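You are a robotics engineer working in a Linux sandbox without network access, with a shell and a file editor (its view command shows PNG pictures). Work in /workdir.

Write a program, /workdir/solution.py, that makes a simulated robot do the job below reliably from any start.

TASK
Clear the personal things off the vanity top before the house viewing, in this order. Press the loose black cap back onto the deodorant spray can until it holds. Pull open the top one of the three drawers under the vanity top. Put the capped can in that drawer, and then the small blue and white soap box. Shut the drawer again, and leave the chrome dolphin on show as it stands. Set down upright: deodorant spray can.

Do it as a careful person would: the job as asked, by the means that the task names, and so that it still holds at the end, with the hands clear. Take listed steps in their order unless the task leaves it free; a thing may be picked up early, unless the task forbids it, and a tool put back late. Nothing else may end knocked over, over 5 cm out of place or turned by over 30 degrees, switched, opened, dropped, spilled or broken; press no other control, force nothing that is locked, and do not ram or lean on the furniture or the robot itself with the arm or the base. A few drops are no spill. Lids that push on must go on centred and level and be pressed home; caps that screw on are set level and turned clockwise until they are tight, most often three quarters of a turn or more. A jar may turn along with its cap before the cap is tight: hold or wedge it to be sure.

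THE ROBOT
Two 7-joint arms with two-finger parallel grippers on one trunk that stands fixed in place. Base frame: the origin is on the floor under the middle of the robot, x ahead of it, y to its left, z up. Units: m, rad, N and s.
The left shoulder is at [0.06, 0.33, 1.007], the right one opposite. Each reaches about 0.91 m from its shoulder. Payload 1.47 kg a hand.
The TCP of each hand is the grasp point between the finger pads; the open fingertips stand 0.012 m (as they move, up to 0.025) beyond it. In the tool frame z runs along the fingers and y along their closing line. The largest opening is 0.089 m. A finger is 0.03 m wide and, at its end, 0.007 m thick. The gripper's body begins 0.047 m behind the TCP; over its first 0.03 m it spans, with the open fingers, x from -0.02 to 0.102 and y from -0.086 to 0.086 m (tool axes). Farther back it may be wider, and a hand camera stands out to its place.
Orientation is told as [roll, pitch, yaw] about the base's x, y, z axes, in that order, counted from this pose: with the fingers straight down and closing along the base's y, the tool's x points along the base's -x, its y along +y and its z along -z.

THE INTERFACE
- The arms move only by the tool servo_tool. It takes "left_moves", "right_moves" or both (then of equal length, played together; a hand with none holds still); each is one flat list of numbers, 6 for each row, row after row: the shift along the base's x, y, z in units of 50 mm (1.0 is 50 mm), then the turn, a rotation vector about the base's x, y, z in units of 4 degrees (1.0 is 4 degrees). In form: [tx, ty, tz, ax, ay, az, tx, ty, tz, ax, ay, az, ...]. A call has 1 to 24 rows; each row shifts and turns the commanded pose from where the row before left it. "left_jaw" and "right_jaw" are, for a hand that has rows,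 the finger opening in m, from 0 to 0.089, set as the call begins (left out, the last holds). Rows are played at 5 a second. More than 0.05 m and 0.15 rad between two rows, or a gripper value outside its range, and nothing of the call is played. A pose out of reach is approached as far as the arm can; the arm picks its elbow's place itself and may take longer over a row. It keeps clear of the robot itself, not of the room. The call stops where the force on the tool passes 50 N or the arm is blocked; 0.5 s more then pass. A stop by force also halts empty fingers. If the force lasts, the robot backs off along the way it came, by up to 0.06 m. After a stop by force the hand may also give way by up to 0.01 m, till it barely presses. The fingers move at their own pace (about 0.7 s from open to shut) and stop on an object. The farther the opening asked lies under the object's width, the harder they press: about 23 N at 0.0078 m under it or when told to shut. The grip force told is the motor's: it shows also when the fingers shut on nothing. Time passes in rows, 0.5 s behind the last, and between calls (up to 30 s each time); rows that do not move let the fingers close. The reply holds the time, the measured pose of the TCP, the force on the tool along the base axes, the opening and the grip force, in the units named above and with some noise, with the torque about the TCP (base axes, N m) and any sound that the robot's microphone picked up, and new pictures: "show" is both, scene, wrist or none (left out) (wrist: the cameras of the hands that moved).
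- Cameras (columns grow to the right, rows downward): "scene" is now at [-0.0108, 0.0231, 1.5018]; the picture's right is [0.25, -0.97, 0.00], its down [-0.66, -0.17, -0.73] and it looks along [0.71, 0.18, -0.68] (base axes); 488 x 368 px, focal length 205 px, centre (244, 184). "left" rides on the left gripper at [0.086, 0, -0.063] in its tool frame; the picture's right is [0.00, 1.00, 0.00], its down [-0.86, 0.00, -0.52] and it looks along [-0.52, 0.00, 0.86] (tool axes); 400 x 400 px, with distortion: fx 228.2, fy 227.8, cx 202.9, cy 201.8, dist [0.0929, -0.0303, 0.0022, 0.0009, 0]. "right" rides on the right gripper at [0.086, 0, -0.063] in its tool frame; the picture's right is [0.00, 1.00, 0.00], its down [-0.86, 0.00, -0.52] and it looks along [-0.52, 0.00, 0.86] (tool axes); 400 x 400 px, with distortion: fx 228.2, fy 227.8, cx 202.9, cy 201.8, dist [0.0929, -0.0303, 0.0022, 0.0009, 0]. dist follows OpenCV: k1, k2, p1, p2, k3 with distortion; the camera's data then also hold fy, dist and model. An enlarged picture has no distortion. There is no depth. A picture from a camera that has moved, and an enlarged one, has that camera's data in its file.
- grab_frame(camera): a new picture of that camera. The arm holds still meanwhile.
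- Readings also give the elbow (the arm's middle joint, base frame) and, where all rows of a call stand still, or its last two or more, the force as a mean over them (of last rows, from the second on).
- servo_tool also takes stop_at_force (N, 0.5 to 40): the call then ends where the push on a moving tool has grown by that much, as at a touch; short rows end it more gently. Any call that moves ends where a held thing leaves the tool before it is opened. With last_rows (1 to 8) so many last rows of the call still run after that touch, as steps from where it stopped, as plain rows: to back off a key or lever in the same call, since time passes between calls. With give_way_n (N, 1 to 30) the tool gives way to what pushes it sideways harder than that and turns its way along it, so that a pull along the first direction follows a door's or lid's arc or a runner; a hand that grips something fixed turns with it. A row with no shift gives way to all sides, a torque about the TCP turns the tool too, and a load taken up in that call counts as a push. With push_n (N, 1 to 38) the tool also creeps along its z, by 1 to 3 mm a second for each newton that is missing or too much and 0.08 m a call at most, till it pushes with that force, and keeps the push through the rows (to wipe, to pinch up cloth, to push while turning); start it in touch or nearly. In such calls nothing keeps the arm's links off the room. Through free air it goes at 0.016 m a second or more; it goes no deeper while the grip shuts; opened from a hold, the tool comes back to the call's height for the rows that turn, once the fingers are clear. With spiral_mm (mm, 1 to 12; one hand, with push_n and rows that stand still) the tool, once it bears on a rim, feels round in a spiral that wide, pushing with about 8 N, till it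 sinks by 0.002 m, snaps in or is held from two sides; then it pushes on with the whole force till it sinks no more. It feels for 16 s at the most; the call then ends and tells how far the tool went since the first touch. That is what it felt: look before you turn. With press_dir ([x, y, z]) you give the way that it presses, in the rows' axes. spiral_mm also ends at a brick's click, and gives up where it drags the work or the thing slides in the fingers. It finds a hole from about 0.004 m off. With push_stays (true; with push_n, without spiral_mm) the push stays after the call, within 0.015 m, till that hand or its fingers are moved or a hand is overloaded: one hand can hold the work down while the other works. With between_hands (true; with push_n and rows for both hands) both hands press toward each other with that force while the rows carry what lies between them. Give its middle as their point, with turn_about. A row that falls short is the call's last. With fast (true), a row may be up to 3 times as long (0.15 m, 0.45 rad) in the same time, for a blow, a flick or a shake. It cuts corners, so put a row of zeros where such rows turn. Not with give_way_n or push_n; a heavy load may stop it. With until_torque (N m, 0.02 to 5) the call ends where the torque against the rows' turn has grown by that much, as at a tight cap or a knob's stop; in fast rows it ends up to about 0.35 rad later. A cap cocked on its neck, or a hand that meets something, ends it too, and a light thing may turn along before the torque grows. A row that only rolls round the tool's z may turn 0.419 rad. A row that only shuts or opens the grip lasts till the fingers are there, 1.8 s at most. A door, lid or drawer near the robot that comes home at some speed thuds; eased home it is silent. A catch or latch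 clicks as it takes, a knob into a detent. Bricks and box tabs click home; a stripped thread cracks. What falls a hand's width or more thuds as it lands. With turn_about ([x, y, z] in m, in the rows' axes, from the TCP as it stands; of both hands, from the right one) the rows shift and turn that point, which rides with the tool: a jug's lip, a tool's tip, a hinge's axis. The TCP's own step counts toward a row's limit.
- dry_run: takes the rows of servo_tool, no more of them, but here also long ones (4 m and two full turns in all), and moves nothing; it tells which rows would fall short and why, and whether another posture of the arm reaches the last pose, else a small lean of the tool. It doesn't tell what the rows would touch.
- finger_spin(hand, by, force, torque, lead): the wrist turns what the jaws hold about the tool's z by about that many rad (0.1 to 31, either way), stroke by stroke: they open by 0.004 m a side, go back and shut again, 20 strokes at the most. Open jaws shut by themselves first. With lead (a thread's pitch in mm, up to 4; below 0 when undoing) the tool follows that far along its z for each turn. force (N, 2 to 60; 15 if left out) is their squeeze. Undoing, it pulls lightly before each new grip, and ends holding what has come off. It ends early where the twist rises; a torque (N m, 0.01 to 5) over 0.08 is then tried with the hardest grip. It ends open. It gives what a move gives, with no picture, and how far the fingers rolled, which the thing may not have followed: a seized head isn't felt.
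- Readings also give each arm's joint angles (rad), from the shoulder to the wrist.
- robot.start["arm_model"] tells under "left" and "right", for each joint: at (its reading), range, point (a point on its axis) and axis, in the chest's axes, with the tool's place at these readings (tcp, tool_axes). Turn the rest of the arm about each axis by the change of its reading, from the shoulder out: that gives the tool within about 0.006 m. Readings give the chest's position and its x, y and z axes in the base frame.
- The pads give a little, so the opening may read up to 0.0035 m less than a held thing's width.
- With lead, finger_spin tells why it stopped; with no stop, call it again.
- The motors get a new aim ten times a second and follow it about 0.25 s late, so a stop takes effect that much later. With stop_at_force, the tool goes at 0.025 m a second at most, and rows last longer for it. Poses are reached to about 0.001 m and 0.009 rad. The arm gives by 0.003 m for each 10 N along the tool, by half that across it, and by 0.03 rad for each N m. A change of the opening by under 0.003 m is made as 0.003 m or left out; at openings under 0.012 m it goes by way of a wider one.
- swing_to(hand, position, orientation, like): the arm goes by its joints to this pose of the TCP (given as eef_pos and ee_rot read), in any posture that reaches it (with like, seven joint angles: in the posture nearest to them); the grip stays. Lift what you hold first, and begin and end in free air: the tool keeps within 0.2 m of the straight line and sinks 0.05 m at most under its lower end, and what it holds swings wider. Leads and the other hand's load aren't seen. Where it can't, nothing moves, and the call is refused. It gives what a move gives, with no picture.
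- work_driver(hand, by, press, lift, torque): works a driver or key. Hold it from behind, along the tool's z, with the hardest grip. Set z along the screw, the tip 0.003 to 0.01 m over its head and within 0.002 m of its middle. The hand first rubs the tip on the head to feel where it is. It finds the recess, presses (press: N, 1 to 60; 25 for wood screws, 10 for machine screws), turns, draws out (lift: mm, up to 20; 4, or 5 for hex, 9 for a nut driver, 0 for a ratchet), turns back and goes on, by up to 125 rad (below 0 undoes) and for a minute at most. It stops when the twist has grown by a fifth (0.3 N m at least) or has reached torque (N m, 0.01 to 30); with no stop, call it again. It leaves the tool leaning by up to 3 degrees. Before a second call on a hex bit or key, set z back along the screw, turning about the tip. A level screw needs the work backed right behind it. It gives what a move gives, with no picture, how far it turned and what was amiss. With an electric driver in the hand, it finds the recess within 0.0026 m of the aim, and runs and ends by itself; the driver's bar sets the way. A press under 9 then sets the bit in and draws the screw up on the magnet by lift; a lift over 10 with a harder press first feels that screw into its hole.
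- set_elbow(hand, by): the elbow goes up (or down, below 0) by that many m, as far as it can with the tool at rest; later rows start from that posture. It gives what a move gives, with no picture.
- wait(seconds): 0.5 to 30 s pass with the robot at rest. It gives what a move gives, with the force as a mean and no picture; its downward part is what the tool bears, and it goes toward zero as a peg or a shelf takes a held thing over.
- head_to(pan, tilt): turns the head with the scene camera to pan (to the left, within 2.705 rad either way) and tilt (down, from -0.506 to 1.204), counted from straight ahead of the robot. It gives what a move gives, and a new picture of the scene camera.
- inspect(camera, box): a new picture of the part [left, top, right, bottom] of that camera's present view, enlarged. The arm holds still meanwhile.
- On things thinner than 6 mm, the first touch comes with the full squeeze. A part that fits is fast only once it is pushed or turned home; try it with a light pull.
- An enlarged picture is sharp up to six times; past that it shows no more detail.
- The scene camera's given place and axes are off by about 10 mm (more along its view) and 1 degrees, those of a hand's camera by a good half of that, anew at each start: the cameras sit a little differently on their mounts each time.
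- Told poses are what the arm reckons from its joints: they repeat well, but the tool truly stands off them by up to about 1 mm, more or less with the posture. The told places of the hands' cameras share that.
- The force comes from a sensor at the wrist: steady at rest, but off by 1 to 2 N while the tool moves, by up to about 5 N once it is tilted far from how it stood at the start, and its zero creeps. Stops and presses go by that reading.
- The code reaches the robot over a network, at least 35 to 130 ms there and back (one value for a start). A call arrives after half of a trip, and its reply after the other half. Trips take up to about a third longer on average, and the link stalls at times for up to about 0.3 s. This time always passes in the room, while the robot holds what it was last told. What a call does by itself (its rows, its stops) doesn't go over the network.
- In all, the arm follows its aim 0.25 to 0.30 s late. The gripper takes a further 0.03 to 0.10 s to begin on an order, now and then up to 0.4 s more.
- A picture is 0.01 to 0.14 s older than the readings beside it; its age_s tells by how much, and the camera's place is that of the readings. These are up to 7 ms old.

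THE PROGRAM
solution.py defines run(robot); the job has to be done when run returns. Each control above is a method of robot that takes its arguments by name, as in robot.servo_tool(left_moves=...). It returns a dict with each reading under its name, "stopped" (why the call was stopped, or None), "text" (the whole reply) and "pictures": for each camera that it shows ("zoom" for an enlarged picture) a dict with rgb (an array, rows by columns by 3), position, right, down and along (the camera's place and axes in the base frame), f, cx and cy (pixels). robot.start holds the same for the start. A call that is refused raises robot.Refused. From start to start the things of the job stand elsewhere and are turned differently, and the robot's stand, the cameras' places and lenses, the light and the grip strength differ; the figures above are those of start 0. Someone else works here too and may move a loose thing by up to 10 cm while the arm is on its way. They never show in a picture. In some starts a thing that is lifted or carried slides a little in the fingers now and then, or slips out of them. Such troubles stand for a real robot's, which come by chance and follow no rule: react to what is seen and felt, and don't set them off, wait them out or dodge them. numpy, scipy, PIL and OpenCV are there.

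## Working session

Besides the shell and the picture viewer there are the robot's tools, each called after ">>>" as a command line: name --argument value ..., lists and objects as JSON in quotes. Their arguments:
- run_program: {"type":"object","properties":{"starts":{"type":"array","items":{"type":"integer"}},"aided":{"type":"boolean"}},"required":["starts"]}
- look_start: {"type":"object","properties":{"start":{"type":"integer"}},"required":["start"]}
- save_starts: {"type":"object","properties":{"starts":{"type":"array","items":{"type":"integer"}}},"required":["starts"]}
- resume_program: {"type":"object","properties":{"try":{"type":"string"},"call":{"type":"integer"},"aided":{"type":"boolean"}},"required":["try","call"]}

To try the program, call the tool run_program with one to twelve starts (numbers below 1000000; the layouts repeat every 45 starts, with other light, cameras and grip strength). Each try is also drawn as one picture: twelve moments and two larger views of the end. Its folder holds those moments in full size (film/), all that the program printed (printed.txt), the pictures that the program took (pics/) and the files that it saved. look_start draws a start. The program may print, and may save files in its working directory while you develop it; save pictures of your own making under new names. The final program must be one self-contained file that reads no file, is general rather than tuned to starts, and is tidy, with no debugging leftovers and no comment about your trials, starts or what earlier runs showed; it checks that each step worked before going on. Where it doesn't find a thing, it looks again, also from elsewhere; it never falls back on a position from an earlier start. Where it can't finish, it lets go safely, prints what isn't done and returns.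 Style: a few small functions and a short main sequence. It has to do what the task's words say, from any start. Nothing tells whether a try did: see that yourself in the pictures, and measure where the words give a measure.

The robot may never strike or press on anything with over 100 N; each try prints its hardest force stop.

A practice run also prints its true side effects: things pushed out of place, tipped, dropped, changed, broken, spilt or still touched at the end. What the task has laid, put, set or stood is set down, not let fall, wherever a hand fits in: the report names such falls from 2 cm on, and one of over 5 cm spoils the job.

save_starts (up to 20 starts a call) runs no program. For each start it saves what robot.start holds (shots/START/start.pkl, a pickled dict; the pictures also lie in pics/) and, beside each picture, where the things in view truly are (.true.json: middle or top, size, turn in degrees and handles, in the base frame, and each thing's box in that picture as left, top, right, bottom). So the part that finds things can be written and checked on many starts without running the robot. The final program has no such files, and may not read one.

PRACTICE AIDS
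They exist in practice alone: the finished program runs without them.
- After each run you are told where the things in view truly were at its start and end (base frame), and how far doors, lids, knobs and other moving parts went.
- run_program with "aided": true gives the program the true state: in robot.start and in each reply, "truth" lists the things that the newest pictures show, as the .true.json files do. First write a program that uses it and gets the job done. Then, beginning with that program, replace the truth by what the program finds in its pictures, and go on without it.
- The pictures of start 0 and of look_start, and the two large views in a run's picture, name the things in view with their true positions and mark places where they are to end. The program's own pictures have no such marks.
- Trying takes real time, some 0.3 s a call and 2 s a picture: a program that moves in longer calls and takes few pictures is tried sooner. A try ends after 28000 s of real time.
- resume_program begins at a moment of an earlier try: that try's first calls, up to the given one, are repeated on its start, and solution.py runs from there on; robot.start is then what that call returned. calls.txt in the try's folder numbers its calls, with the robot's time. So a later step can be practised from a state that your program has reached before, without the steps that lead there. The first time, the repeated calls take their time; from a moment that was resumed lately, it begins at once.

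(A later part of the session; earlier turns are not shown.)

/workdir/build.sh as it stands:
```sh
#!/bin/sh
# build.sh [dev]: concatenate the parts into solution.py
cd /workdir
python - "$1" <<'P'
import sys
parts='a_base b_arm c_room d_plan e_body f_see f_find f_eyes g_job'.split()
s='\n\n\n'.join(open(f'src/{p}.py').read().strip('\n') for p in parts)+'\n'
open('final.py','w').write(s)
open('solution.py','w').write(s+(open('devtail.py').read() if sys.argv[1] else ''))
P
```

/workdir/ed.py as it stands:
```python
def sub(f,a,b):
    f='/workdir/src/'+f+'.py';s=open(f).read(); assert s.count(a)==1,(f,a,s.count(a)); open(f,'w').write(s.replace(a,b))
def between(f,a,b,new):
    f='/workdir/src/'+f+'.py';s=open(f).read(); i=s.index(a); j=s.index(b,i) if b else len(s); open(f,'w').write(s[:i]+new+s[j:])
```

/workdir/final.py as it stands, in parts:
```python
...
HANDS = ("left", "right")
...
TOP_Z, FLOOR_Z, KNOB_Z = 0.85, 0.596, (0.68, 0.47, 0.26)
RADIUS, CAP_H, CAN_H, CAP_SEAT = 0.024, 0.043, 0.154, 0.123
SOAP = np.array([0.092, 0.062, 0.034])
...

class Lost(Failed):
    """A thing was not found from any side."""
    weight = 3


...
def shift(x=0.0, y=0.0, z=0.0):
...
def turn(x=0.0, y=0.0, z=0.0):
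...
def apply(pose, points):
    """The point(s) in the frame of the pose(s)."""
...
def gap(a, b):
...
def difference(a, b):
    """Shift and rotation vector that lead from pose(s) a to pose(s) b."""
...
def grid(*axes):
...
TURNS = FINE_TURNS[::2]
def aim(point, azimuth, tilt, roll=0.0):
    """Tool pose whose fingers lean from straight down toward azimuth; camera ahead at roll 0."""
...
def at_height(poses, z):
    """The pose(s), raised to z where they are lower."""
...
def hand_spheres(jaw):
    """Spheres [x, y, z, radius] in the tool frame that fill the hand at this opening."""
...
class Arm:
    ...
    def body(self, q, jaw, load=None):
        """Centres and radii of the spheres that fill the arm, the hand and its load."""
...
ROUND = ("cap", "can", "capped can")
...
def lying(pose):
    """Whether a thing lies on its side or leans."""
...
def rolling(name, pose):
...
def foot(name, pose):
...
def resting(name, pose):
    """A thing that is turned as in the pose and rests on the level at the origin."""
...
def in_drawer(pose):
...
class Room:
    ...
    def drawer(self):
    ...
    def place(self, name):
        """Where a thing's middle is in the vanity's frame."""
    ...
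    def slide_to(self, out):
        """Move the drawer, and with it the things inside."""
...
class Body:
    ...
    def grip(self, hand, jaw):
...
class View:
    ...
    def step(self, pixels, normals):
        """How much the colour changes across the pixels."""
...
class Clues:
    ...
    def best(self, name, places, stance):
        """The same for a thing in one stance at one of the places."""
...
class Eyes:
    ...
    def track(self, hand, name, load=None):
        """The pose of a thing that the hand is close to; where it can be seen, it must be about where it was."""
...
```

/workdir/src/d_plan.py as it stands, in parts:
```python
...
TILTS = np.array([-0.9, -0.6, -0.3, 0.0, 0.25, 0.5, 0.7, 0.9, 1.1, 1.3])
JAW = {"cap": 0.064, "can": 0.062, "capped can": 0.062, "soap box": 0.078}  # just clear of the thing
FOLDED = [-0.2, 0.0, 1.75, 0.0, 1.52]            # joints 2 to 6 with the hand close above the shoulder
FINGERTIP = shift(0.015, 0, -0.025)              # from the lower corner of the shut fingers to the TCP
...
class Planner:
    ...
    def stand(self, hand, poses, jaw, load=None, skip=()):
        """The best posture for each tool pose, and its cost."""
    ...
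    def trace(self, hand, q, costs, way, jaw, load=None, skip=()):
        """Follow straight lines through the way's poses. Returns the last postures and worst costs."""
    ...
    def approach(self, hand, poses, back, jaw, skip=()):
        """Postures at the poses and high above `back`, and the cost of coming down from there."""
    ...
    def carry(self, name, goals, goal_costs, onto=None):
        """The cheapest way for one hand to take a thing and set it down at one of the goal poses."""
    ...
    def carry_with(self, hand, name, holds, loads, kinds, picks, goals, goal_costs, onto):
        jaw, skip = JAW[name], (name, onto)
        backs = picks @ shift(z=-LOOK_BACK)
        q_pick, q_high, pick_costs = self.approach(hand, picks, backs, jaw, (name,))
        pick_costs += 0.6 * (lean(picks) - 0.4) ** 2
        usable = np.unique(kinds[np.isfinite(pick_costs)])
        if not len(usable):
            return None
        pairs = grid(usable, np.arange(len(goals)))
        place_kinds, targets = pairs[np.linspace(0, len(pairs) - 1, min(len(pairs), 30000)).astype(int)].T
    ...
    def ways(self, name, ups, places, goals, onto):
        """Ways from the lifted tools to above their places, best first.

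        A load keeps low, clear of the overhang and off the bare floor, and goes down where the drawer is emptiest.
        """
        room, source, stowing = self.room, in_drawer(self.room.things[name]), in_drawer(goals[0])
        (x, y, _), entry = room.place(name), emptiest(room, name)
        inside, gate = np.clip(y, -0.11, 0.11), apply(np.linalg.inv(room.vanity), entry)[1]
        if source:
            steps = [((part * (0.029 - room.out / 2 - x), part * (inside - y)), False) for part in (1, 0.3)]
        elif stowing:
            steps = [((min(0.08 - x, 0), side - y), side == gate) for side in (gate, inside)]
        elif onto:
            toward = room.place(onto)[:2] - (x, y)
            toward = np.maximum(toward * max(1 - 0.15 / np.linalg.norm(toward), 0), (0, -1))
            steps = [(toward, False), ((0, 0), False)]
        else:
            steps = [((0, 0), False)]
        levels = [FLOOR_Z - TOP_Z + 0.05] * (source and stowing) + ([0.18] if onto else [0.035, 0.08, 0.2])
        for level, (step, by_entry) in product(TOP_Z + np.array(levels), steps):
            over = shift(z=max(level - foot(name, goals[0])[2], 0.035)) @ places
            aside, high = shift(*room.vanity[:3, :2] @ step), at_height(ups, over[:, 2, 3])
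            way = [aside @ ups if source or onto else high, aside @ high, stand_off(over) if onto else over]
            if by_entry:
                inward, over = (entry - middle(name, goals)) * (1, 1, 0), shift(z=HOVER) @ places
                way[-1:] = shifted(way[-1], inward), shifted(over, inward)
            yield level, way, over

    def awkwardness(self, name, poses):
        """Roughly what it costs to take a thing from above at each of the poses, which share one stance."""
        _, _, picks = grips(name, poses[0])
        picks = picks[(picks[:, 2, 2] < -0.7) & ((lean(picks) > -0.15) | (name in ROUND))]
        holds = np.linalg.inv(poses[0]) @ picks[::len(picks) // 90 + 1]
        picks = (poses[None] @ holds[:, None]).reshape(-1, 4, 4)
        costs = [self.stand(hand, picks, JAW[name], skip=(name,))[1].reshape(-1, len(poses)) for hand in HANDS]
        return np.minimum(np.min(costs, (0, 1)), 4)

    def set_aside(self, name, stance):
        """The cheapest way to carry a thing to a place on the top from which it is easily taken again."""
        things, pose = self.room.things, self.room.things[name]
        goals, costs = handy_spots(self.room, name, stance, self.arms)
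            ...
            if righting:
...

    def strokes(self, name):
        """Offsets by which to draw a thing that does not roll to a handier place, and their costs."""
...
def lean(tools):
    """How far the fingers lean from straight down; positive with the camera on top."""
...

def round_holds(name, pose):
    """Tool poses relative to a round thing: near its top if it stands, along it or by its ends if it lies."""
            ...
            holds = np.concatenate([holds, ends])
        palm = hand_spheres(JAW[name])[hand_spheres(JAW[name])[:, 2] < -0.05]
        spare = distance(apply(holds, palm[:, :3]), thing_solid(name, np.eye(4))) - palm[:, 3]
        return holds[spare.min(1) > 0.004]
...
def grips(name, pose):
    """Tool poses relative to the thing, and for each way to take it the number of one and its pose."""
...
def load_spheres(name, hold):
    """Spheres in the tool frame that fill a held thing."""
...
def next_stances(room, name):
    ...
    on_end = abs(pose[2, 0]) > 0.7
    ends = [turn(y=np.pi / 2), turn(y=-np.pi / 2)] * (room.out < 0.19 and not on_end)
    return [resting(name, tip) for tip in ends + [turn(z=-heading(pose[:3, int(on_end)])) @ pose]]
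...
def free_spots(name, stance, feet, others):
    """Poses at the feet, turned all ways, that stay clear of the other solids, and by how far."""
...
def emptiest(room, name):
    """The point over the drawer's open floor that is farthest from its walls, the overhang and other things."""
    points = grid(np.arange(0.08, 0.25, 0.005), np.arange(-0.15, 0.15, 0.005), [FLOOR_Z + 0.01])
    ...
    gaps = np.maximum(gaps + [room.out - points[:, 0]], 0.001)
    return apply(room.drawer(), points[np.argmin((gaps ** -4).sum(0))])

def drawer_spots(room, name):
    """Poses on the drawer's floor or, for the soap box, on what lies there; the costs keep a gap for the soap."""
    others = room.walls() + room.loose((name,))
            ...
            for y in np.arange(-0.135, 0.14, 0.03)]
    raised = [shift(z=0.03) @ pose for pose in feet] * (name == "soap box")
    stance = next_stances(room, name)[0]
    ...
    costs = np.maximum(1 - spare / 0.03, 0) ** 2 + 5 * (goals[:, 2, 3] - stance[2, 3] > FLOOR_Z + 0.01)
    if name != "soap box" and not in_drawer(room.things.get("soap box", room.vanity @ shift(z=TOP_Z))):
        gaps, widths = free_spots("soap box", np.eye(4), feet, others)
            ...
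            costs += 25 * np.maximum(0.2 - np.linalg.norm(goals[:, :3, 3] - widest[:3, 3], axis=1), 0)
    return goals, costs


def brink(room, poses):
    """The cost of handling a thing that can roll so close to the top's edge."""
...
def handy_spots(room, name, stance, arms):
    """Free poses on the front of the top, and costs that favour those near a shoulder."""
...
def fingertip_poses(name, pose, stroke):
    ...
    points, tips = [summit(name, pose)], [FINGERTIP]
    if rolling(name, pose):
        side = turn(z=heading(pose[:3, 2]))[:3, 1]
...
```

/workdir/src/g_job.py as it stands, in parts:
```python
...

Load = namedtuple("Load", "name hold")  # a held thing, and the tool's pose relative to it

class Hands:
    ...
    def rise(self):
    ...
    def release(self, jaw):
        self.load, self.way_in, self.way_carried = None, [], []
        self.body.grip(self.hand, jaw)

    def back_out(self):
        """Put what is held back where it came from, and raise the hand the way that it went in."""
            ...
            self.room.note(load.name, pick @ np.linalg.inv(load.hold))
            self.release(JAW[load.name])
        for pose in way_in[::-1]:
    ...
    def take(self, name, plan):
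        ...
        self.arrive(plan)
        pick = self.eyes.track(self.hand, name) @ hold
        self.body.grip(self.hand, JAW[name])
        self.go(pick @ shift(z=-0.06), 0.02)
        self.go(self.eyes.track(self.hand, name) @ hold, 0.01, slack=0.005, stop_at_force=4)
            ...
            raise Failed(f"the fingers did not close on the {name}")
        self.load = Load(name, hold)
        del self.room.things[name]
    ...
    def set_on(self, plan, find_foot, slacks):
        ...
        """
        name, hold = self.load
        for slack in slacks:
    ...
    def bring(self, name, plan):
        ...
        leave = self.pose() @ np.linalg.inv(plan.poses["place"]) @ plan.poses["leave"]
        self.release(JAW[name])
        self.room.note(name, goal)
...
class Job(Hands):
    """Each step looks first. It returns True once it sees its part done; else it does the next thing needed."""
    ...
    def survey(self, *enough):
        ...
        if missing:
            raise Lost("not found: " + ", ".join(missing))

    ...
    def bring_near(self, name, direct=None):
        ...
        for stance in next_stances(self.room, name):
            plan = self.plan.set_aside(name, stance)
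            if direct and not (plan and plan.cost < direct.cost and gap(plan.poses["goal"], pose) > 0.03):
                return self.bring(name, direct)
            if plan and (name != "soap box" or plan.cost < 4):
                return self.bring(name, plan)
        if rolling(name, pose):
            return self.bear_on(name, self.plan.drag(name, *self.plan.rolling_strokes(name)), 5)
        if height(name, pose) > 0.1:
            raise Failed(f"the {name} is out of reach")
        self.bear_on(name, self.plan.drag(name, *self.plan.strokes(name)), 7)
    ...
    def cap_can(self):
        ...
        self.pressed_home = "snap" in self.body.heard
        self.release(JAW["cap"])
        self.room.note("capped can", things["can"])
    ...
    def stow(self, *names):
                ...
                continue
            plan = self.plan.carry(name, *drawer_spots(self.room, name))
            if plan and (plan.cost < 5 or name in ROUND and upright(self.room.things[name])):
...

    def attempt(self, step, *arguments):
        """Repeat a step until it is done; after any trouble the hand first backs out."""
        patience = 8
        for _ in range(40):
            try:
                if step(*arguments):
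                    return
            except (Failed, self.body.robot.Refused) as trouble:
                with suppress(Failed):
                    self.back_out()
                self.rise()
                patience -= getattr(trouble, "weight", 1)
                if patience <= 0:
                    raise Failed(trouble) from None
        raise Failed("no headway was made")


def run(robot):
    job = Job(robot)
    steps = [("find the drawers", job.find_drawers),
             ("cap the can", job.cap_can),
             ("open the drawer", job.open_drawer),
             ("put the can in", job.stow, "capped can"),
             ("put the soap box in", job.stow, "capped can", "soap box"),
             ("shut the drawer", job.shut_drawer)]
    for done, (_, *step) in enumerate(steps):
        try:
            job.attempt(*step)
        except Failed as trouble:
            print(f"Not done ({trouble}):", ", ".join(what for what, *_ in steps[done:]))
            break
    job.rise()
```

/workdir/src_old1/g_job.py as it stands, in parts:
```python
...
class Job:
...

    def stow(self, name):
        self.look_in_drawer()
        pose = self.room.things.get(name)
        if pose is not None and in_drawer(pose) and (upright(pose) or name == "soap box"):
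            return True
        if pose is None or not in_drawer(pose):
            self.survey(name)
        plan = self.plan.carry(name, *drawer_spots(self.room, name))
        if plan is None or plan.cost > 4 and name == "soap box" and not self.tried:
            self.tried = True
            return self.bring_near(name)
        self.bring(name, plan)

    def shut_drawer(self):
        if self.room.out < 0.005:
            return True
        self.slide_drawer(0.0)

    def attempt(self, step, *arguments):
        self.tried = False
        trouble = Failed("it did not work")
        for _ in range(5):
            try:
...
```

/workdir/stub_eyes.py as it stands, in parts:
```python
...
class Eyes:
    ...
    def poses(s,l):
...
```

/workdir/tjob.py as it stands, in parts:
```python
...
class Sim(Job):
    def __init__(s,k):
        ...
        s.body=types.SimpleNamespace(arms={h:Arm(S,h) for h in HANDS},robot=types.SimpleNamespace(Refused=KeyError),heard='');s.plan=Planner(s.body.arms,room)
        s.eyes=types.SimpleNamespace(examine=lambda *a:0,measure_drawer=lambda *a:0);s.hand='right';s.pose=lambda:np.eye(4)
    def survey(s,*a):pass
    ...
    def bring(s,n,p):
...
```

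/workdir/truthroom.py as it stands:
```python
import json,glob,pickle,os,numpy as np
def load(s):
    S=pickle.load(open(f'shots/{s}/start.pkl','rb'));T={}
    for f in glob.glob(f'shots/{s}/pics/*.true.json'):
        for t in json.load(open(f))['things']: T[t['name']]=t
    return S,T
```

```bash
cd /workdir && export OMP_NUM_THREADS=1 OPENBLAS_NUM_THREADS=1 && grep -n "JAW" src/*.py | cut -c1-170; python - <<'E'
from ed import *
sub('d_plan','''JAW = {"cap": 0.064, "can": 0.062, "capped can": 0.062, "soap box": 0.078}  # just clear of the thing
''','')
sub('d_plan','jaw, skip = JAW[name], (name, onto)','jaw, skip = opening(name, self.room.things[name]), (name, onto)')
sub('d_plan','''        costs = [self.stand(hand, picks, JAW[name], skip=(name,))[1].reshape(-1, len(poses)) for hand in HANDS]
        return np.minimum(np.min(costs, (0, 1)), 4)''','''        costs = [self.stand(hand, picks, opening(name, poses[0]), skip=(name,))[1] for hand in HANDS]
        return np.minimum(np.reshape(costs, (-1, len(poses))).min(0), 4)''')
sub('d_plan','''        palm = hand_spheres(JAW[name])[hand_spheres(JAW[name])[:, 2] < -0.05]
''','''        palm = np.array([sphere for sphere in hand_spheres(opening(name, pose)) if sphere[2] < -0.05])
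''')
sub('d_plan','def round_holds(','''def opening(name, pose):
    """An opening of the fingers that is just clear of a thing."""
    return 0.015 + (2 * RADIUS if name in ROUND else SOAP[2] if lying(pose) else SOAP[1])


def round_holds(''')
sub('g_job','''Load = namedtuple("Load", "name hold")  # a held thing, and the tool's pose relative to it''','''Load = namedtuple("Load", "name hold jaw")  # a held thing, the tool's pose on it and the opening that frees it''')
sub('g_job','self.release(JAW[load.name])','self.release(load.jaw)')
sub('g_job','''        pick = self.eyes.track(self.hand, name) @ hold
        self.body.grip(self.hand, JAW[name])''','''        pick, jaw = self.eyes.track(self.hand, name) @ hold, opening(name, self.room.things[name])
        self.body.grip(self.hand, jaw)''')
sub('g_job','''            self.body.grip(self.hand, JAW[name])
            raise''','''            self.body.grip(self.hand, jaw)
            raise''')
sub('g_job','Load(name, hold)','Load(name, hold, jaw)')
sub('g_job','name, hold = self.load','name, hold, _ = self.load')
sub('g_job','self.release(JAW[name])','self.release(self.load.jaw)')
sub('g_job','self.release(JAW["cap"])','self.release(self.load.jaw)')
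E
grep -n "JAW" src/*.py *.py | grep -v "^solution\|^final" | cut -c1-120 | head; sed -i 's/s.eyes=types/s.load=Load(0,0,0);s.eyes=types/' tjob.py; timeout 570 python tjob.py 28
```

```text
src/d_plan.py:7:JAW = {"cap": 0.064, "can": 0.062, "capped can": 0.062, "soap box": 0.078}  # just clear of the thing
src/d_plan.py:130:        jaw, skip = JAW[name], (name, onto)
src/d_plan.py:201:        costs = [self.stand(hand, picks, JAW[name], skip=(name,))[1].reshape(-1, len(poses)) for hand in HANDS]
src/d_plan.py:328:        palm = hand_spheres(JAW[name])[hand_spheres(JAW[name])[:, 2] < -0.05]
src/g_job.py:84:            self.release(JAW[load.name])
src/g_job.py:94:        self.body.grip(self.hand, JAW[name])
src/g_job.py:101:            self.body.grip(self.hand, JAW[name])
src/g_job.py:131:        self.release(JAW[name])
src/g_job.py:273:        self.release(JAW["cap"])
28 | cap r c0.9 t+0.5 L0.18  lK0.15 | capped can r c8.6 t-0.3 E L0.03 -0.3 IN[0.1,0.135,0.596] | soap box r c2.4 t+0.7 L0.05 -0.9 top-lying[0.11,0.06,0.85] | soap box r c1.5 t+0.2 L0.03 +0.2 top-lying[0.11,0.06,0.85] | soap box r c1.5 t+0.2 L0.04 +0.2 top-lying[0.11,0.06,0.85] | soap box r c1.5 t+0.2 L0.04 +0.2 top-lying[0.11,0.06,0.85] | soap box r c1.5 t+0.2 L0.04 +0.2 top-lying[0.11,0.06,0.85] | soap box r c1.5 t+0.2 L0.04 +0.2 top-lying[0.11,0.06,0.85] | soap box r c1.5 t+0.2 L0.04 +0.2 top-lying[0.11,0.06,0.85] | soap box r c1.5 t+0.2 L0.04 +0.2 top-lying[0.11,0.06,0.85] LOOP 46s
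```

```bash
cd /workdir && export OMP_NUM_THREADS=1 OPENBLAS_NUM_THREADS=1 && cat > t22.py <<'E'
from tjob import *
s=Sim(28);room=s.room
for n in('cap','can'): del room.things[n]
room.slide_to(.155)
for name,jaw,hs in(('can',.063,(.136,)),('soap',.049,(.127,.117,.107,.097))):
  for h in hs:
    par=grid(np.arange(.08,.115,.01),np.arange(-.135,.15,.015),np.arange(-1,2)*np.pi/12,[-.6,-.3,-.15,0])
    P=np.array([room.drawer()@aim((x,y,FLOOR_Z+h),a,abs(t),np.pi*(t<=0)) for x,y,a,t in par]);o=f'{name} h {h}'
    for hand in HANDS:
        q,c=s.plan.stand(hand,P,jaw)
        _,c1=s.plan.trace(hand,q,c,[at_height(P,1.0)],jaw);ok=np.isfinite(c1)
        for t in(-.6,-.3,-.15,0):
            m=ok&(par[:,3]==t)
            if m.any(): o+=f'\n  {hand} t{t} n{m.sum()} x{np.unique(par[m][:,0].round(3)).tolist()} y {par[m][:,1].min():.3f}..{par[m][:,1].max():.3f}'
    print(o,flush=True)
E
timeout 570 python t22.py
```

```text
can h 0.136
  left t-0.6 n13 x[0.11] y -0.045..0.150
  left t-0.3 n37 x[0.09, 0.1] y 0.000..0.150
  left t-0.15 n12 x[0.08, 0.09] y 0.105..0.150
  right t-0.6 n6 x[0.11] y 0.075..0.150
  right t-0.3 n24 x[0.09, 0.1] y 0.060..0.150
  right t-0.15 n40 x[0.08, 0.09] y 0.045..0.150
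  right t0 n24 x[0.08] y 0.045..0.150
soap h 0.127
  left t-0.3 n16 x[0.09, 0.1] y 0.015..0.135
  left t-0.15 n3 x[0.08] y 0.105..0.135
  right t-0.3 n10 x[0.09, 0.1] y 0.075..0.135
  right t-0.15 n23 x[0.08, 0.09] y 0.045..0.135
  right t0 n21 x[0.08] y 0.045..0.135
soap h 0.117
  left t-0.3 n7 x[0.1] y 0.045..0.135
  right t-0.3 n5 x[0.1] y 0.075..0.135
  right t-0.15 n17 x[0.09] y 0.060..0.135
  right t0 n21 x[0.08] y 0.045..0.135
soap h 0.107
  right t-0.15 n17 x[0.09] y 0.060..0.135
  right t0 n21 x[0.08] y 0.045..0.135
soap h 0.097
  right t0 n21 x[0.08] y 0.045..0.135
```

```bash
cd /workdir && export OMP_NUM_THREADS=1 OPENBLAS_NUM_THREADS=1 && python - <<'E'
from ed import *
sub('d_plan','''        (x, y, _), entry = room.place(name), emptiest(room, name)
        inside, gate = np.clip(y, -0.11, 0.11), apply(np.linalg.inv(room.vanity), entry)[1]
''','''        (x, y, _), spot = room.place(name), emptiest(room, name)
        inside, gate, entry = np.clip(y, -0.11, 0.11), spot[1], apply(room.drawer(), spot)
''')
sub('d_plan','''    """The point over the drawer's open floor that is farthest from its walls, the overhang and other things."""''','''    """Where, in its own frame, the drawer's open floor is farthest from walls, overhang and other things."""''')
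sub('d_plan','return apply(room.drawer(), points[np.argmin((gaps ** -4).sum(0))])','return points[np.argmin((gaps ** -4).sum(0))]')
between('d_plan','    if name != "soap box" and not in_drawer(room.things.get','    return goals, costs\n\n\ndef brink','''    if name in ROUND and not in_drawer(room.things.get("soap box", shift(z=TOP_Z))):
        sideways = (np.linalg.inv(room.vanity) @ goals)[:, 1, 3] * np.sign(emptiest(room, name)[1])
        costs += 25 * np.maximum(sideways + 0.1, 0)
''')
sub('d_plan','the costs keep a gap for the soap."""','the can leaves it the emptier side."""')
E
timeout 570 python tjob.py 28 & timeout 570 python tjob.py 14 44 0 7 22; wait
```

```text
28 | cap r c0.9 t+0.5 L0.18  lK0.15 | capped can r c9.2 t-0.3 E L0.03 -0.3 IN[0.1,0.075,0.596] | soap box r c2.4 t+0.7 L0.05 -0.9 top-lying[0.11,0.06,0.85] | soap box r c1.5 t+0.2 L0.03 +0.2 top-lying[0.11,0.06,0.85] | soap box r c1.5 t+0.2 L0.04 +0.2 top-lying[0.11,0.06,0.85] | soap box r c1.5 t+0.2 L0.04 +0.2 top-lying[0.11,0.06,0.85] | soap box r c1.5 t+0.2 L0.04 +0.2 top-lying[0.11,0.06,0.85] | soap box r c1.5 t+0.2 L0.04 +0.2 top-lying[0.11,0.06,0.85] | soap box r c1.5 t+0.2 L0.04 +0.2 top-lying[0.11,0.06,0.85] | soap box r c1.5 t+0.2 L0.04 +0.2 top-lying[0.11,0.06,0.85] LOOP 43sTraceback (most recent call last):
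  File "/workdir/tjob.py", line 50, in <module>
    t=time.time();s=Sim(k);s.do(*ALL);print(s.out,f'{time.time()-t:.0f}s',flush=True)
                           ~~~~^^^^^^
  File "/workdir/tjob.py", line 43, in do
    if getattr(s,st[0])(*st[1:]): break
       ~~~~~~~~~~~~~~~~^^^^^^^^^
  File "<string>", line 1692, in stow
  File "<string>", line 774, in drawer_spots
  File "<string>", line 742, in next_stances
TypeError: can't multiply sequence by non-int of type 'numpy.bool'
```

```bash
cd /workdir && export OMP_NUM_THREADS=1 OPENBLAS_NUM_THREADS=1 && python - <<'E'
from ed import *
between('d_plan','    if name in ROUND and not in_drawer(room.things.get','    return goals, costs\n\n\ndef brink','''    if name in ROUND and not in_drawer(room.things.get("soap box", shift(z=TOP_Z))):
        gaps, widths = free_spots("soap box", np.eye(4), feet, others)
        for widest in gaps[np.argsort(widths)[-1:]]:
            costs += 25 * np.maximum(0.2 - np.linalg.norm(goals[:, :3, 3] - widest[:3, 3], axis=1), 0)
''')
sub('d_plan','the can leaves it the emptier side."""','the costs keep a gap for the soap."""')
sub('d_plan','''[turn(y=np.pi / 2), turn(y=-np.pi / 2)] * (room.out < 0.19 and not on_end)''','''[turn(y=np.pi / 2), turn(y=-np.pi / 2)] if room.out < 0.19 and not on_end else []''')
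sub('d_plan','raised = [shift(z=0.03) @ pose','raised = [shift(z=0.04) @ pose')
between('d_plan','    def set_aside','    def strokes','''    def stow(self, name):
        return self.carry(name, *drawer_spots(self.room, name))

    def set_aside(self, name, stance):
        """The cheapest way to carry a thing to a place on the top from which its next move can be made."""
        things, pose = self.room.things, self.room.things[name]
        goals, costs = handy_spots(self.room, name, stance, self.arms)
        costs = costs if name in ROUND else costs + self.awkwardness(name, goals)
        for _ in range(9):
            plan = self.carry(name, goals, costs)
            if plan is None or name in ROUND and not lying(stance):
                break
            things[name] = goal = plan.poses["goal"]
            sequel = self.set_aside(name, np.eye(4)) if name in ROUND else self.stow(name)
            things[name] = pose
            if sequel:
                break
            offsets, rotations = difference(goals, goal)
            costs = costs + 5 * (np.linalg.norm(offsets, axis=1) / 0.12 + np.linalg.norm(rotations, axis=1) < 1)
        return plan

''')
sub('g_job','plan = self.plan.carry(name, *drawer_spots(self.room, name))','plan = self.plan.stow(name)')
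E
timeout 570 python tjob.py 28 & timeout 570 python tjob.py 14 44 0 17 22; wait
```

```text
14 | cap r c0.9 t+0.2 L0.18  rK0.20 | capped can r c3.6 t+1.1 E L0.03 +1.1 IN[0.14,-0.105,0.596] | soap box r c1.6 t+0.2 L0.03 +0.2 top[0.06,0.06,0.85] | soap box r c7.2 t-0.0 E L0.08 -0.0 IN[0.14,0.075,0.636] lK-0.00 22s
44 | cap r c0.8 t+0.2 L0.18  rK0.26 | capped can r c2.7 t+0.7 E L0.03 +0.7 IN[0.14,-0.105,0.596] | soap box r c1.6 t-0.0 E L0.04 -0.0 IN[0.14,0.075,0.596] rK0.00 11s
 0 | cap r c1.1 t+0.9 L0.18  rK0.28 | capped can r c2.3 t+0.7 E L0.03 +0.7 IN[0.12,-0.105,0.596] | drag l c0.6 t+0.8[0.219,0.076,0.85]>[0.06,0.18,0.85] | soap box l c1.3 t-0.0 E L0.04 -0.0 IN[0.18,0.075,0.596] rK0.00 17s
17 | cap r c1.2 t-0.3 L0.18  rK0.18 lR0.28 | capped can r c2.0 t+0.5 E L0.03 +0.5 IN[0.12,-0.105,0.596] | soap box l c1.9 t+0.9 L0.04 +0.9 top[0.06,-0.3,0.85] | soap box r c1.4 t+0.2 E L0.04 +0.2 IN[0.16,0.075,0.596] lR0.12 rK0.00 44s
22 | cap r c1.5 t+1.1 L0.18  rK0.18 lR0.28 | capped can r c3.0 t+0.9 E L0.04 +0.9 IN[0.16,-0.105,0.596] | drag r c0.6 t+1.1[0.354,0.035,0.85]>[0.06,0.18,0.85] | soap box l c1.3 t-0.0 E L0.03 -0.0 IN[0.2,0.075,0.596] lR0.12 rK0.00 24s
28 | cap r c0.9 t+0.5 L0.18  lK0.15 | capped can r c8.6 t-0.3 E L0.03 -0.3 IN[0.1,0.135,0.596] | soap box r c2.6 t+0.7 L0.05 -0.9 top-lying[0.11,-0.12,0.85] | soap box r c1.8 t-0.0 L0.04 -0.0 top-lying[0.11,-0.06,0.85] | soap box r c1.7 t+0.5 L0.04 +0.5 top-lying[0.11,0.12,0.85] | soap box r c1.8 t-0.0 L0.04 -0.0 top-lying[0.11,0.12,0.85] | soap box r c1.7 t+0.2 L0.03 +0.2 top-lying[0.11,-0.06,0.85] | soap box r c1.8 t+0.2 L0.04 +0.2 top-lying[0.11,0.12,0.85] | soap box r c1.7 t+0.2 L0.03 +0.2 top-lying[0.11,-0.06,0.85] | soap box r c1.8 t+0.2 L0.04 +0.2 top-lying[0.11,0.12,0.85] LOOP 404s
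```

```bash
cd /workdir && export OMP_NUM_THREADS=1 OPENBLAS_NUM_THREADS=1 && cat > t23.py <<'E'
from tjob import *
s=Sim(28);room=s.room;n='soap box';pl=s.plan
for m in('cap','can'): del room.things[m]
room.slide_to(.155);room.things['capped can']=room.drawer()@shift(.1,.135,FLOOR_Z)
st=resting(n,turn(y=np.pi/2));D=np.linalg.inv(room.drawer())
room.things[n]=room.vanity@shift(.11,.12,TOP_Z)@st
goals,gc=drawer_spots(room,n);holds,kinds,picks=grips(n,room.things[n]);loads=np.array([load_spheres(n,h) for h in holds])
for hand in HANDS:
  for k,h in enumerate(holds):
    P=goals@h;q,c=pl.stand(hand,P,.049,loads[[k]*len(P)],(n,));_,c2=pl.trace(hand,q,c,[at_height(P,1.0)],.049,skip=(n,))
    if np.isfinite(c).any(): print(hand,k,round(lean(picks[k]),2),np.isfinite(c).sum(),[foot(n,D@g).round(3).tolist() for g in goals[np.isfinite(c2)]])
for x in(.03,.06,.11):
  for y in(-.06,0,.06,.12,.18,.24):
    o=f'{x} {y}'
    for hand in HANDS:
        room.things[n]=p=room.vanity@shift(x,y,TOP_Z)@st;best={}
        for k in(1,2,3):
            P=room.vanity@shift(x,y,TOP_Z)@TURNS@st@holds[k];c=pl.approach(hand,P,P@shift(z=-.13),.049,(n,))[2];best[round(float(lean(picks[k])),1)]=round(float(c.min()),1)
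        o+=f' {hand} {best}'
    print(o)
E
timeout 570 python t23.py
```

```text
left 2 -0.3 2 []
left 12 -0.3 2 []
right 2 -0.3 4 []
right 8 1.1 7 []
right 12 -0.3 4 []
right 18 1.1 7 []
0.03 -0.06 left {-0.6: inf, -0.3: inf, -0.0: inf} right {-0.6: 0.0, -0.3: 0.0, -0.0: 0.0}
0.03 0 left {-0.6: inf, -0.3: inf, -0.0: inf} right {-0.6: 0.0, -0.3: 0.0, -0.0: 0.0}
0.03 0.06 left {-0.6: 0.2, -0.3: inf, -0.0: inf} right {-0.6: 0.0, -0.3: 0.0, -0.0: 0.0}
0.03 0.12 left {-0.6: 0.0, -0.3: inf, -0.0: inf} right {-0.6: 0.0, -0.3: 0.0, -0.0: 0.0}
0.03 0.18 left {-0.6: 0.0, -0.3: inf, -0.0: inf} right {-0.6: 0.0, -0.3: 0.0, -0.0: 0.0}
0.03 0.24 left {-0.6: 0.0, -0.3: inf, -0.0: inf} right {-0.6: 0.0, -0.3: 0.0, -0.0: 0.0}
0.06 -0.06 left {-0.6: inf, -0.3: inf, -0.0: inf} right {-0.6: 0.0, -0.3: 0.0, -0.0: 0.0}
0.06 0 left {-0.6: inf, -0.3: inf, -0.0: inf} right {-0.6: 0.0, -0.3: 0.0, -0.0: 0.0}
0.06 0.06 left {-0.6: inf, -0.3: inf, -0.0: inf} right {-0.6: 0.0, -0.3: 0.0, -0.0: 0.0}
0.06 0.12 left {-0.6: inf, -0.3: inf, -0.0: inf} right {-0.6: 0.0, -0.3: 0.0, -0.0: 0.0}
0.06 0.18 left {-0.6: 0.8, -0.3: inf, -0.0: inf} right {-0.6: 0.0, -0.3: 0.0, -0.0: 0.0}
0.06 0.24 left {-0.6: 0.5, -0.3: inf, -0.0: inf} right {-0.6: 0.0, -0.3: 0.0, -0.0: 0.0}
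0.11 -0.06 left {-0.6: inf, -0.3: inf, -0.0: inf} right {-0.6: 0.0, -0.3: 0.0, -0.0: 0.0}
0.11 0 left {-0.6: inf, -0.3: inf, -0.0: inf} right {-0.6: 0.0, -0.3: 0.0, -0.0: 0.0}
0.11 0.06 left {-0.6: inf, -0.3: inf, -0.0: inf} right {-0.6: 0.0, -0.3: 0.0, -0.0: 0.0}
0.11 0.12 left {-0.6: inf, -0.3: inf, -0.0: inf} right {-0.6: 0.0, -0.3: 0.0, -0.0: 0.0}
0.11 0.18 left {-0.6: inf, -0.3: inf, -0.0: inf} right {-0.6: 0.0, -0.3: 0.0, -0.0: 0.0}
0.11 0.24 left {-0.6: inf, -0.3: inf, -0.0: inf} right {-0.6: 0.0, -0.3: 0.0, -0.0: 0.0}
```

```bash
cd /workdir && export OMP_NUM_THREADS=1 OPENBLAS_NUM_THREADS=1 && rm -rf src_try28 && mv src src_try28 && cp -r src_old7 src && sed -i 's/s.load=Load(0,0,0);//' tjob.py && python - <<'E'
from ed import *
sub('d_plan','''        (x, y, _), entry = room.place(name), emptiest(room, name)
        inside, gate = np.clip(y, -0.11, 0.11), apply(np.linalg.inv(room.vanity), entry)[1]
''','''        (x, y, _), spot = room.place(name), emptiest(room, name)
        inside, gate, entry = np.clip(y, -0.11, 0.11), spot[1], apply(room.drawer(), spot)
''')
sub('d_plan','''    """The point over the drawer's open floor that is farthest from its walls, the overhang and other things."""''','''    """Where, in its own frame, the drawer's open floor is farthest from walls, overhang and other things."""''')
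sub('d_plan','return apply(room.drawer(), points[np.argmin((gaps ** -4).sum(0))])','return points[np.argmin((gaps ** -4).sum(0))]')
sub('a_base','''class Lost(Failed):
    """A thing was not found from any side."""''','''class Stuck(Failed):
    """A thing was not found from any side, or no way is left to take it where it belongs."""''')
sub('g_job','raise Lost(','raise Stuck(')
between('g_job','            plan = self.plan.set_aside(name, stance)','        if rolling(name, pose):','''            plan = self.plan.set_aside(name, stance)
            there = plan and gap(plan.poses["goal"], pose) < 0.03
            if direct and (there or not plan or plan.cost >= direct.cost):
                return self.bring(name, direct)
            if there and name == "soap box" and abs(plan.poses["goal"][:3, 0] @ pose[:3, 0]) > 0.95:
                raise Stuck("the hand does not fit into the drawer with the soap box")
            if plan and (name != "soap box" or plan.cost < 4):
                return self.bring(name, plan)
''')
between('g_job','    def attempt(self','','''    def attempt(self, step, *arguments):
        """Repeat a step until it is done, backing out after any trouble. Returns why it is not done, or None."""
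        patience = 8
        for _ in range(40):
            try:
                if step(*arguments):
                    return None
            except (Failed, self.body.robot.Refused) as trouble:
                with suppress(Failed):
                    self.back_out()
                self.rise()
                patience -= getattr(trouble, "weight", 1)
                if patience <= 0:
                    return str(trouble)
        return "no headway was made"


def run(robot):
    job = Job(robot)
    steps = [("find the drawers", job.find_drawers),
             ("cap the can", job.cap_can),
             ("open the drawer", job.open_drawer),
             ("put the can in", job.stow, "capped can"),
             ("put the soap box in", job.stow, "capped can", "soap box")]
    for done, (_, *step) in enumerate(steps):
        if trouble := job.attempt(*step):
            print(f"Not done ({trouble}):", ", ".join(what for what, *_ in steps[done:]))
            break
    if job.room.out and (trouble := job.attempt(job.shut_drawer)):
        print(f"Not done ({trouble}): shut the drawer")
    job.rise()
''')
E
python --version; timeout 570 python tjob.py 28 & timeout 570 python tjob.py 14 17; wait; cat x4.py
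```

```text
Python 3.13.15
28 | cap r c0.9 t+0.5 L0.18  lK0.15 | capped can r c8.6 t-0.3 E L0.03 -0.3 IN[0.1,0.135,0.596] | soap box r c1.7 t+0.2 L0.04 +0.2 top[0.06,0.06,0.85] FAIL the hand does not fit into the drawer with the soap box 15s
14 | cap r c0.9 t+0.2 L0.18  rK0.20 | capped can r c3.5 t+1.1 E L0.03 +1.1 IN[0.14,-0.105,0.596] | soap box r c1.6 t+0.2 L0.03 +0.2 top[0.06,0.06,0.85] | soap box r c7.5 t-0.0 E L0.07 -0.0 IN[0.14,0.075,0.626] lK-0.00 21s
17 | cap r c1.1 t-0.3 L0.18  rK0.18 lR0.28 | capped can r c2.0 t+0.5 E L0.03 +0.5 IN[0.12,-0.105,0.596] | soap box l c1.8 t+0.9 L0.04 +0.9 top[0.06,-0.3,0.85] | soap box r c1.4 t+0.2 E L0.04 +0.2 IN[0.16,0.075,0.596] lR0.12 rK0.00 34s
def _run(robot):
    J=Job(robot);n='cap';room=J.room;rng=np.random.default_rng(int(abs(robot.start['left_eef_pos'][0])*1e4)+SEED)
    J.attempt(J.find_drawers);V=np.linalg.inv(room.vanity);was=[]
    def ready():
        J.survey(('can','cap'))
        if was: p=V@room.things[n];print(' ->',(foot(n,p)[:2]-was.pop()).round(3),'axis z',p[2,2].round(1),end='')
        if upright(room.things[n]): return True
        print(f' [{J.body.state["t"]:.0f}]',end='');J.bring_near(n)
    for trial in range(COUNT):
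        J.attempt(ready)
        try:
            plan=J.plan.carry(n,room.vanity@shift(.2,-.2,TOP_Z)@TURNS,np.zeros(24));J.take(n,plan)
            P=shift(z=rng.uniform(.15,.18))@plan.poses['place'];J.go(P);f=P[:3,3]
            J.move(shift(*f)@turn(*rng.normal(0,.1,2))@shift(*-f)@P);J.release(.064);J.rise();was.append(np.array([.2,-.2]));print(f'\ndrop {trial} t {J.body.state["t"]:.0f}',end='')
        except Failed as e: J.back_out();print('\nreal trouble',apply(V,J.pose()[:3,3]).round(2),end='')
    J.attempt(ready)
```

```bash
cd /workdir && ./build.sh && awk 'length>115 {print FILENAME":"FNR": "length": "$0}' src/*.py; python -m pyflakes final.py 2>&1 | head; python - <<'E'
import ast,re
s=open('/workdir/final.py').read();t=ast.parse(s)
names=[n.name for n in ast.walk(t) if isinstance(n,(ast.FunctionDef,ast.ClassDef))]+[x.id for n in t.body if isinstance(n,ast.Assign) for tg in n.targets for x in ast.walk(tg) if isinstance(x,ast.Name)]
print([n for n in names if len(re.findall(r'\b'+n+r'\b',s))<2])
print(sorted([(n.end_lineno-n.lineno+1,n.name) for n in ast.walk(t) if isinstance(n,ast.FunctionDef)])[-14:], len([n for n in ast.walk(t) if isinstance(n,ast.FunctionDef)]))
E
wc final.py
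```

```text
src/d_plan.py:237: 121:             spare = np.minimum(clearance(name, poses, room.walls()), clearance(name, poses, room.loose((name,))) - 0.006)
src/d_plan.py:325: 117:             ends = [shift(z=CAP_H / 2) @ turn(z=tilt) @ turn(y=np.pi / 2) @ turn(z=way * np.pi / 2) @ shift(z=-0.012)
src/d_plan.py:439: 116:         tips += [FINGERTIP @ turn(z=np.pi)] + [shift(0.007, 0, -0.025) @ turn(z=way * np.pi / 2) for way in (1, -1)]
src/f_eyes.py:61: 119:         pose = find_vanity(view, around(room.vanity[:3, 3], 0.08, 0.003), room.ahead() + np.arange(-0.15, 0.15, 0.015))
src/f_eyes.py:97: 118:         halves = [apply(vanity, grid((0, 0.42), ys, (TOP_Z, TOP_Z + 0.04))) for ys in ((-0.58, -0.08), (-0.18, 0.29))]
src/f_eyes.py:101: 127:         self.search(hand, maps, places, [names for names in (("can", "capped can"), ("soap box",)) if not stowed & set(names)])
src/f_eyes.py:124: 116:         turns = spins([0] if name in ROUND and not lying(old) else np.arange(-0.45, 0.5, 0.09)) @ resting(name, old)
src/f_eyes.py:125: 119:         score, pose = clues.best(name, around(foot(name, old), 0.012, 0.003), turns[4:-4] if len(turns) > 1 else turns)
src/f_find.py:46: 119: FLOOR_CELLS = grid(np.arange(0.072, 0.37, 0.004), np.linspace(-0.156, 0.156, 79), [FLOOR_Z + 0.007]).reshape(-1, 79, 3)
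src/f_find.py:99: 119:     return [turns] + [turns[:20] @ resting(name, tip) for tip in (turn(x=np.pi), turn(x=np.pi / 2), turn(y=np.pi / 2))]
src/f_find.py:136: 131:             band, white = (self.at(self.blue, poses, grid((-0.03, -0.01, 0.032), [y], [SOAP[2]])).mean(1) for y in (-0.016, 0.023))
src/f_find.py:192: 119:     """The pose of a resting thing, fitted to the picture's edges; its height and slope too if it may be propped up."""
src/f_find.py:221: 116:     marked = cv2.erode(cv2.morphologyEx(marked.astype(np.uint8), cv2.MORPH_CLOSE, np.ones((3, 3))), np.ones((3, 3)))
src/f_see.py:89: 123:         change = [sample(plane, pixels + normals) - sample(plane, pixels - normals) for plane in self.rgb.T.swapaxes(1, 2)]
src/f_see.py:117: 116:                   [segment(np.multiply(a, (1, -1, 1)), np.multiply(b, (1, -1, 1)), count) for a, b, count in lines])
src/g_job.py:117: 117:             place = shift(*find_foot() - foot(name, plan.poses["place"] @ np.linalg.inv(hold))) @ plan.poses["place"]
src/g_job.py:192: 120:                 room.things = {name: pose for name, pose in room.things.items() if in_drawer(pose) or name == "dolphin"}
src/g_job.py:207: 118:         """Look into the drawer for those of the things that aren't on the top; at a fallen can also from the side."""
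src/g_job.py:220: 122:             self.look_closer("capped can", [room.ahead() + np.arctan2(y + np.copysign(0.1, y), x + room.out - 0.05)], 0.8)
src/g_job.py:273: 120:         self.set_on(plan, lambda: apply(self.eyes.track(self.hand, "can", self.load), (0, 0, CAP_SEAT)), [0.006, 0.022])
python3.13: No module named pyflakes
[]
[(16, 'round_holds'), (16, 'shape'), (17, 'track'), (18, 'slide_drawer'), (19, 'bring_near'), (19, 'take'), (20, '__init__'), (20, 'trace'), (22, 'slide_with'), (23, 'rolling_strokes'), (25, 'cap_can'), (26, 'fit'), (27, 'ways'), (37, 'carry_with')] 180
 1730 10769 88066 final.py
```

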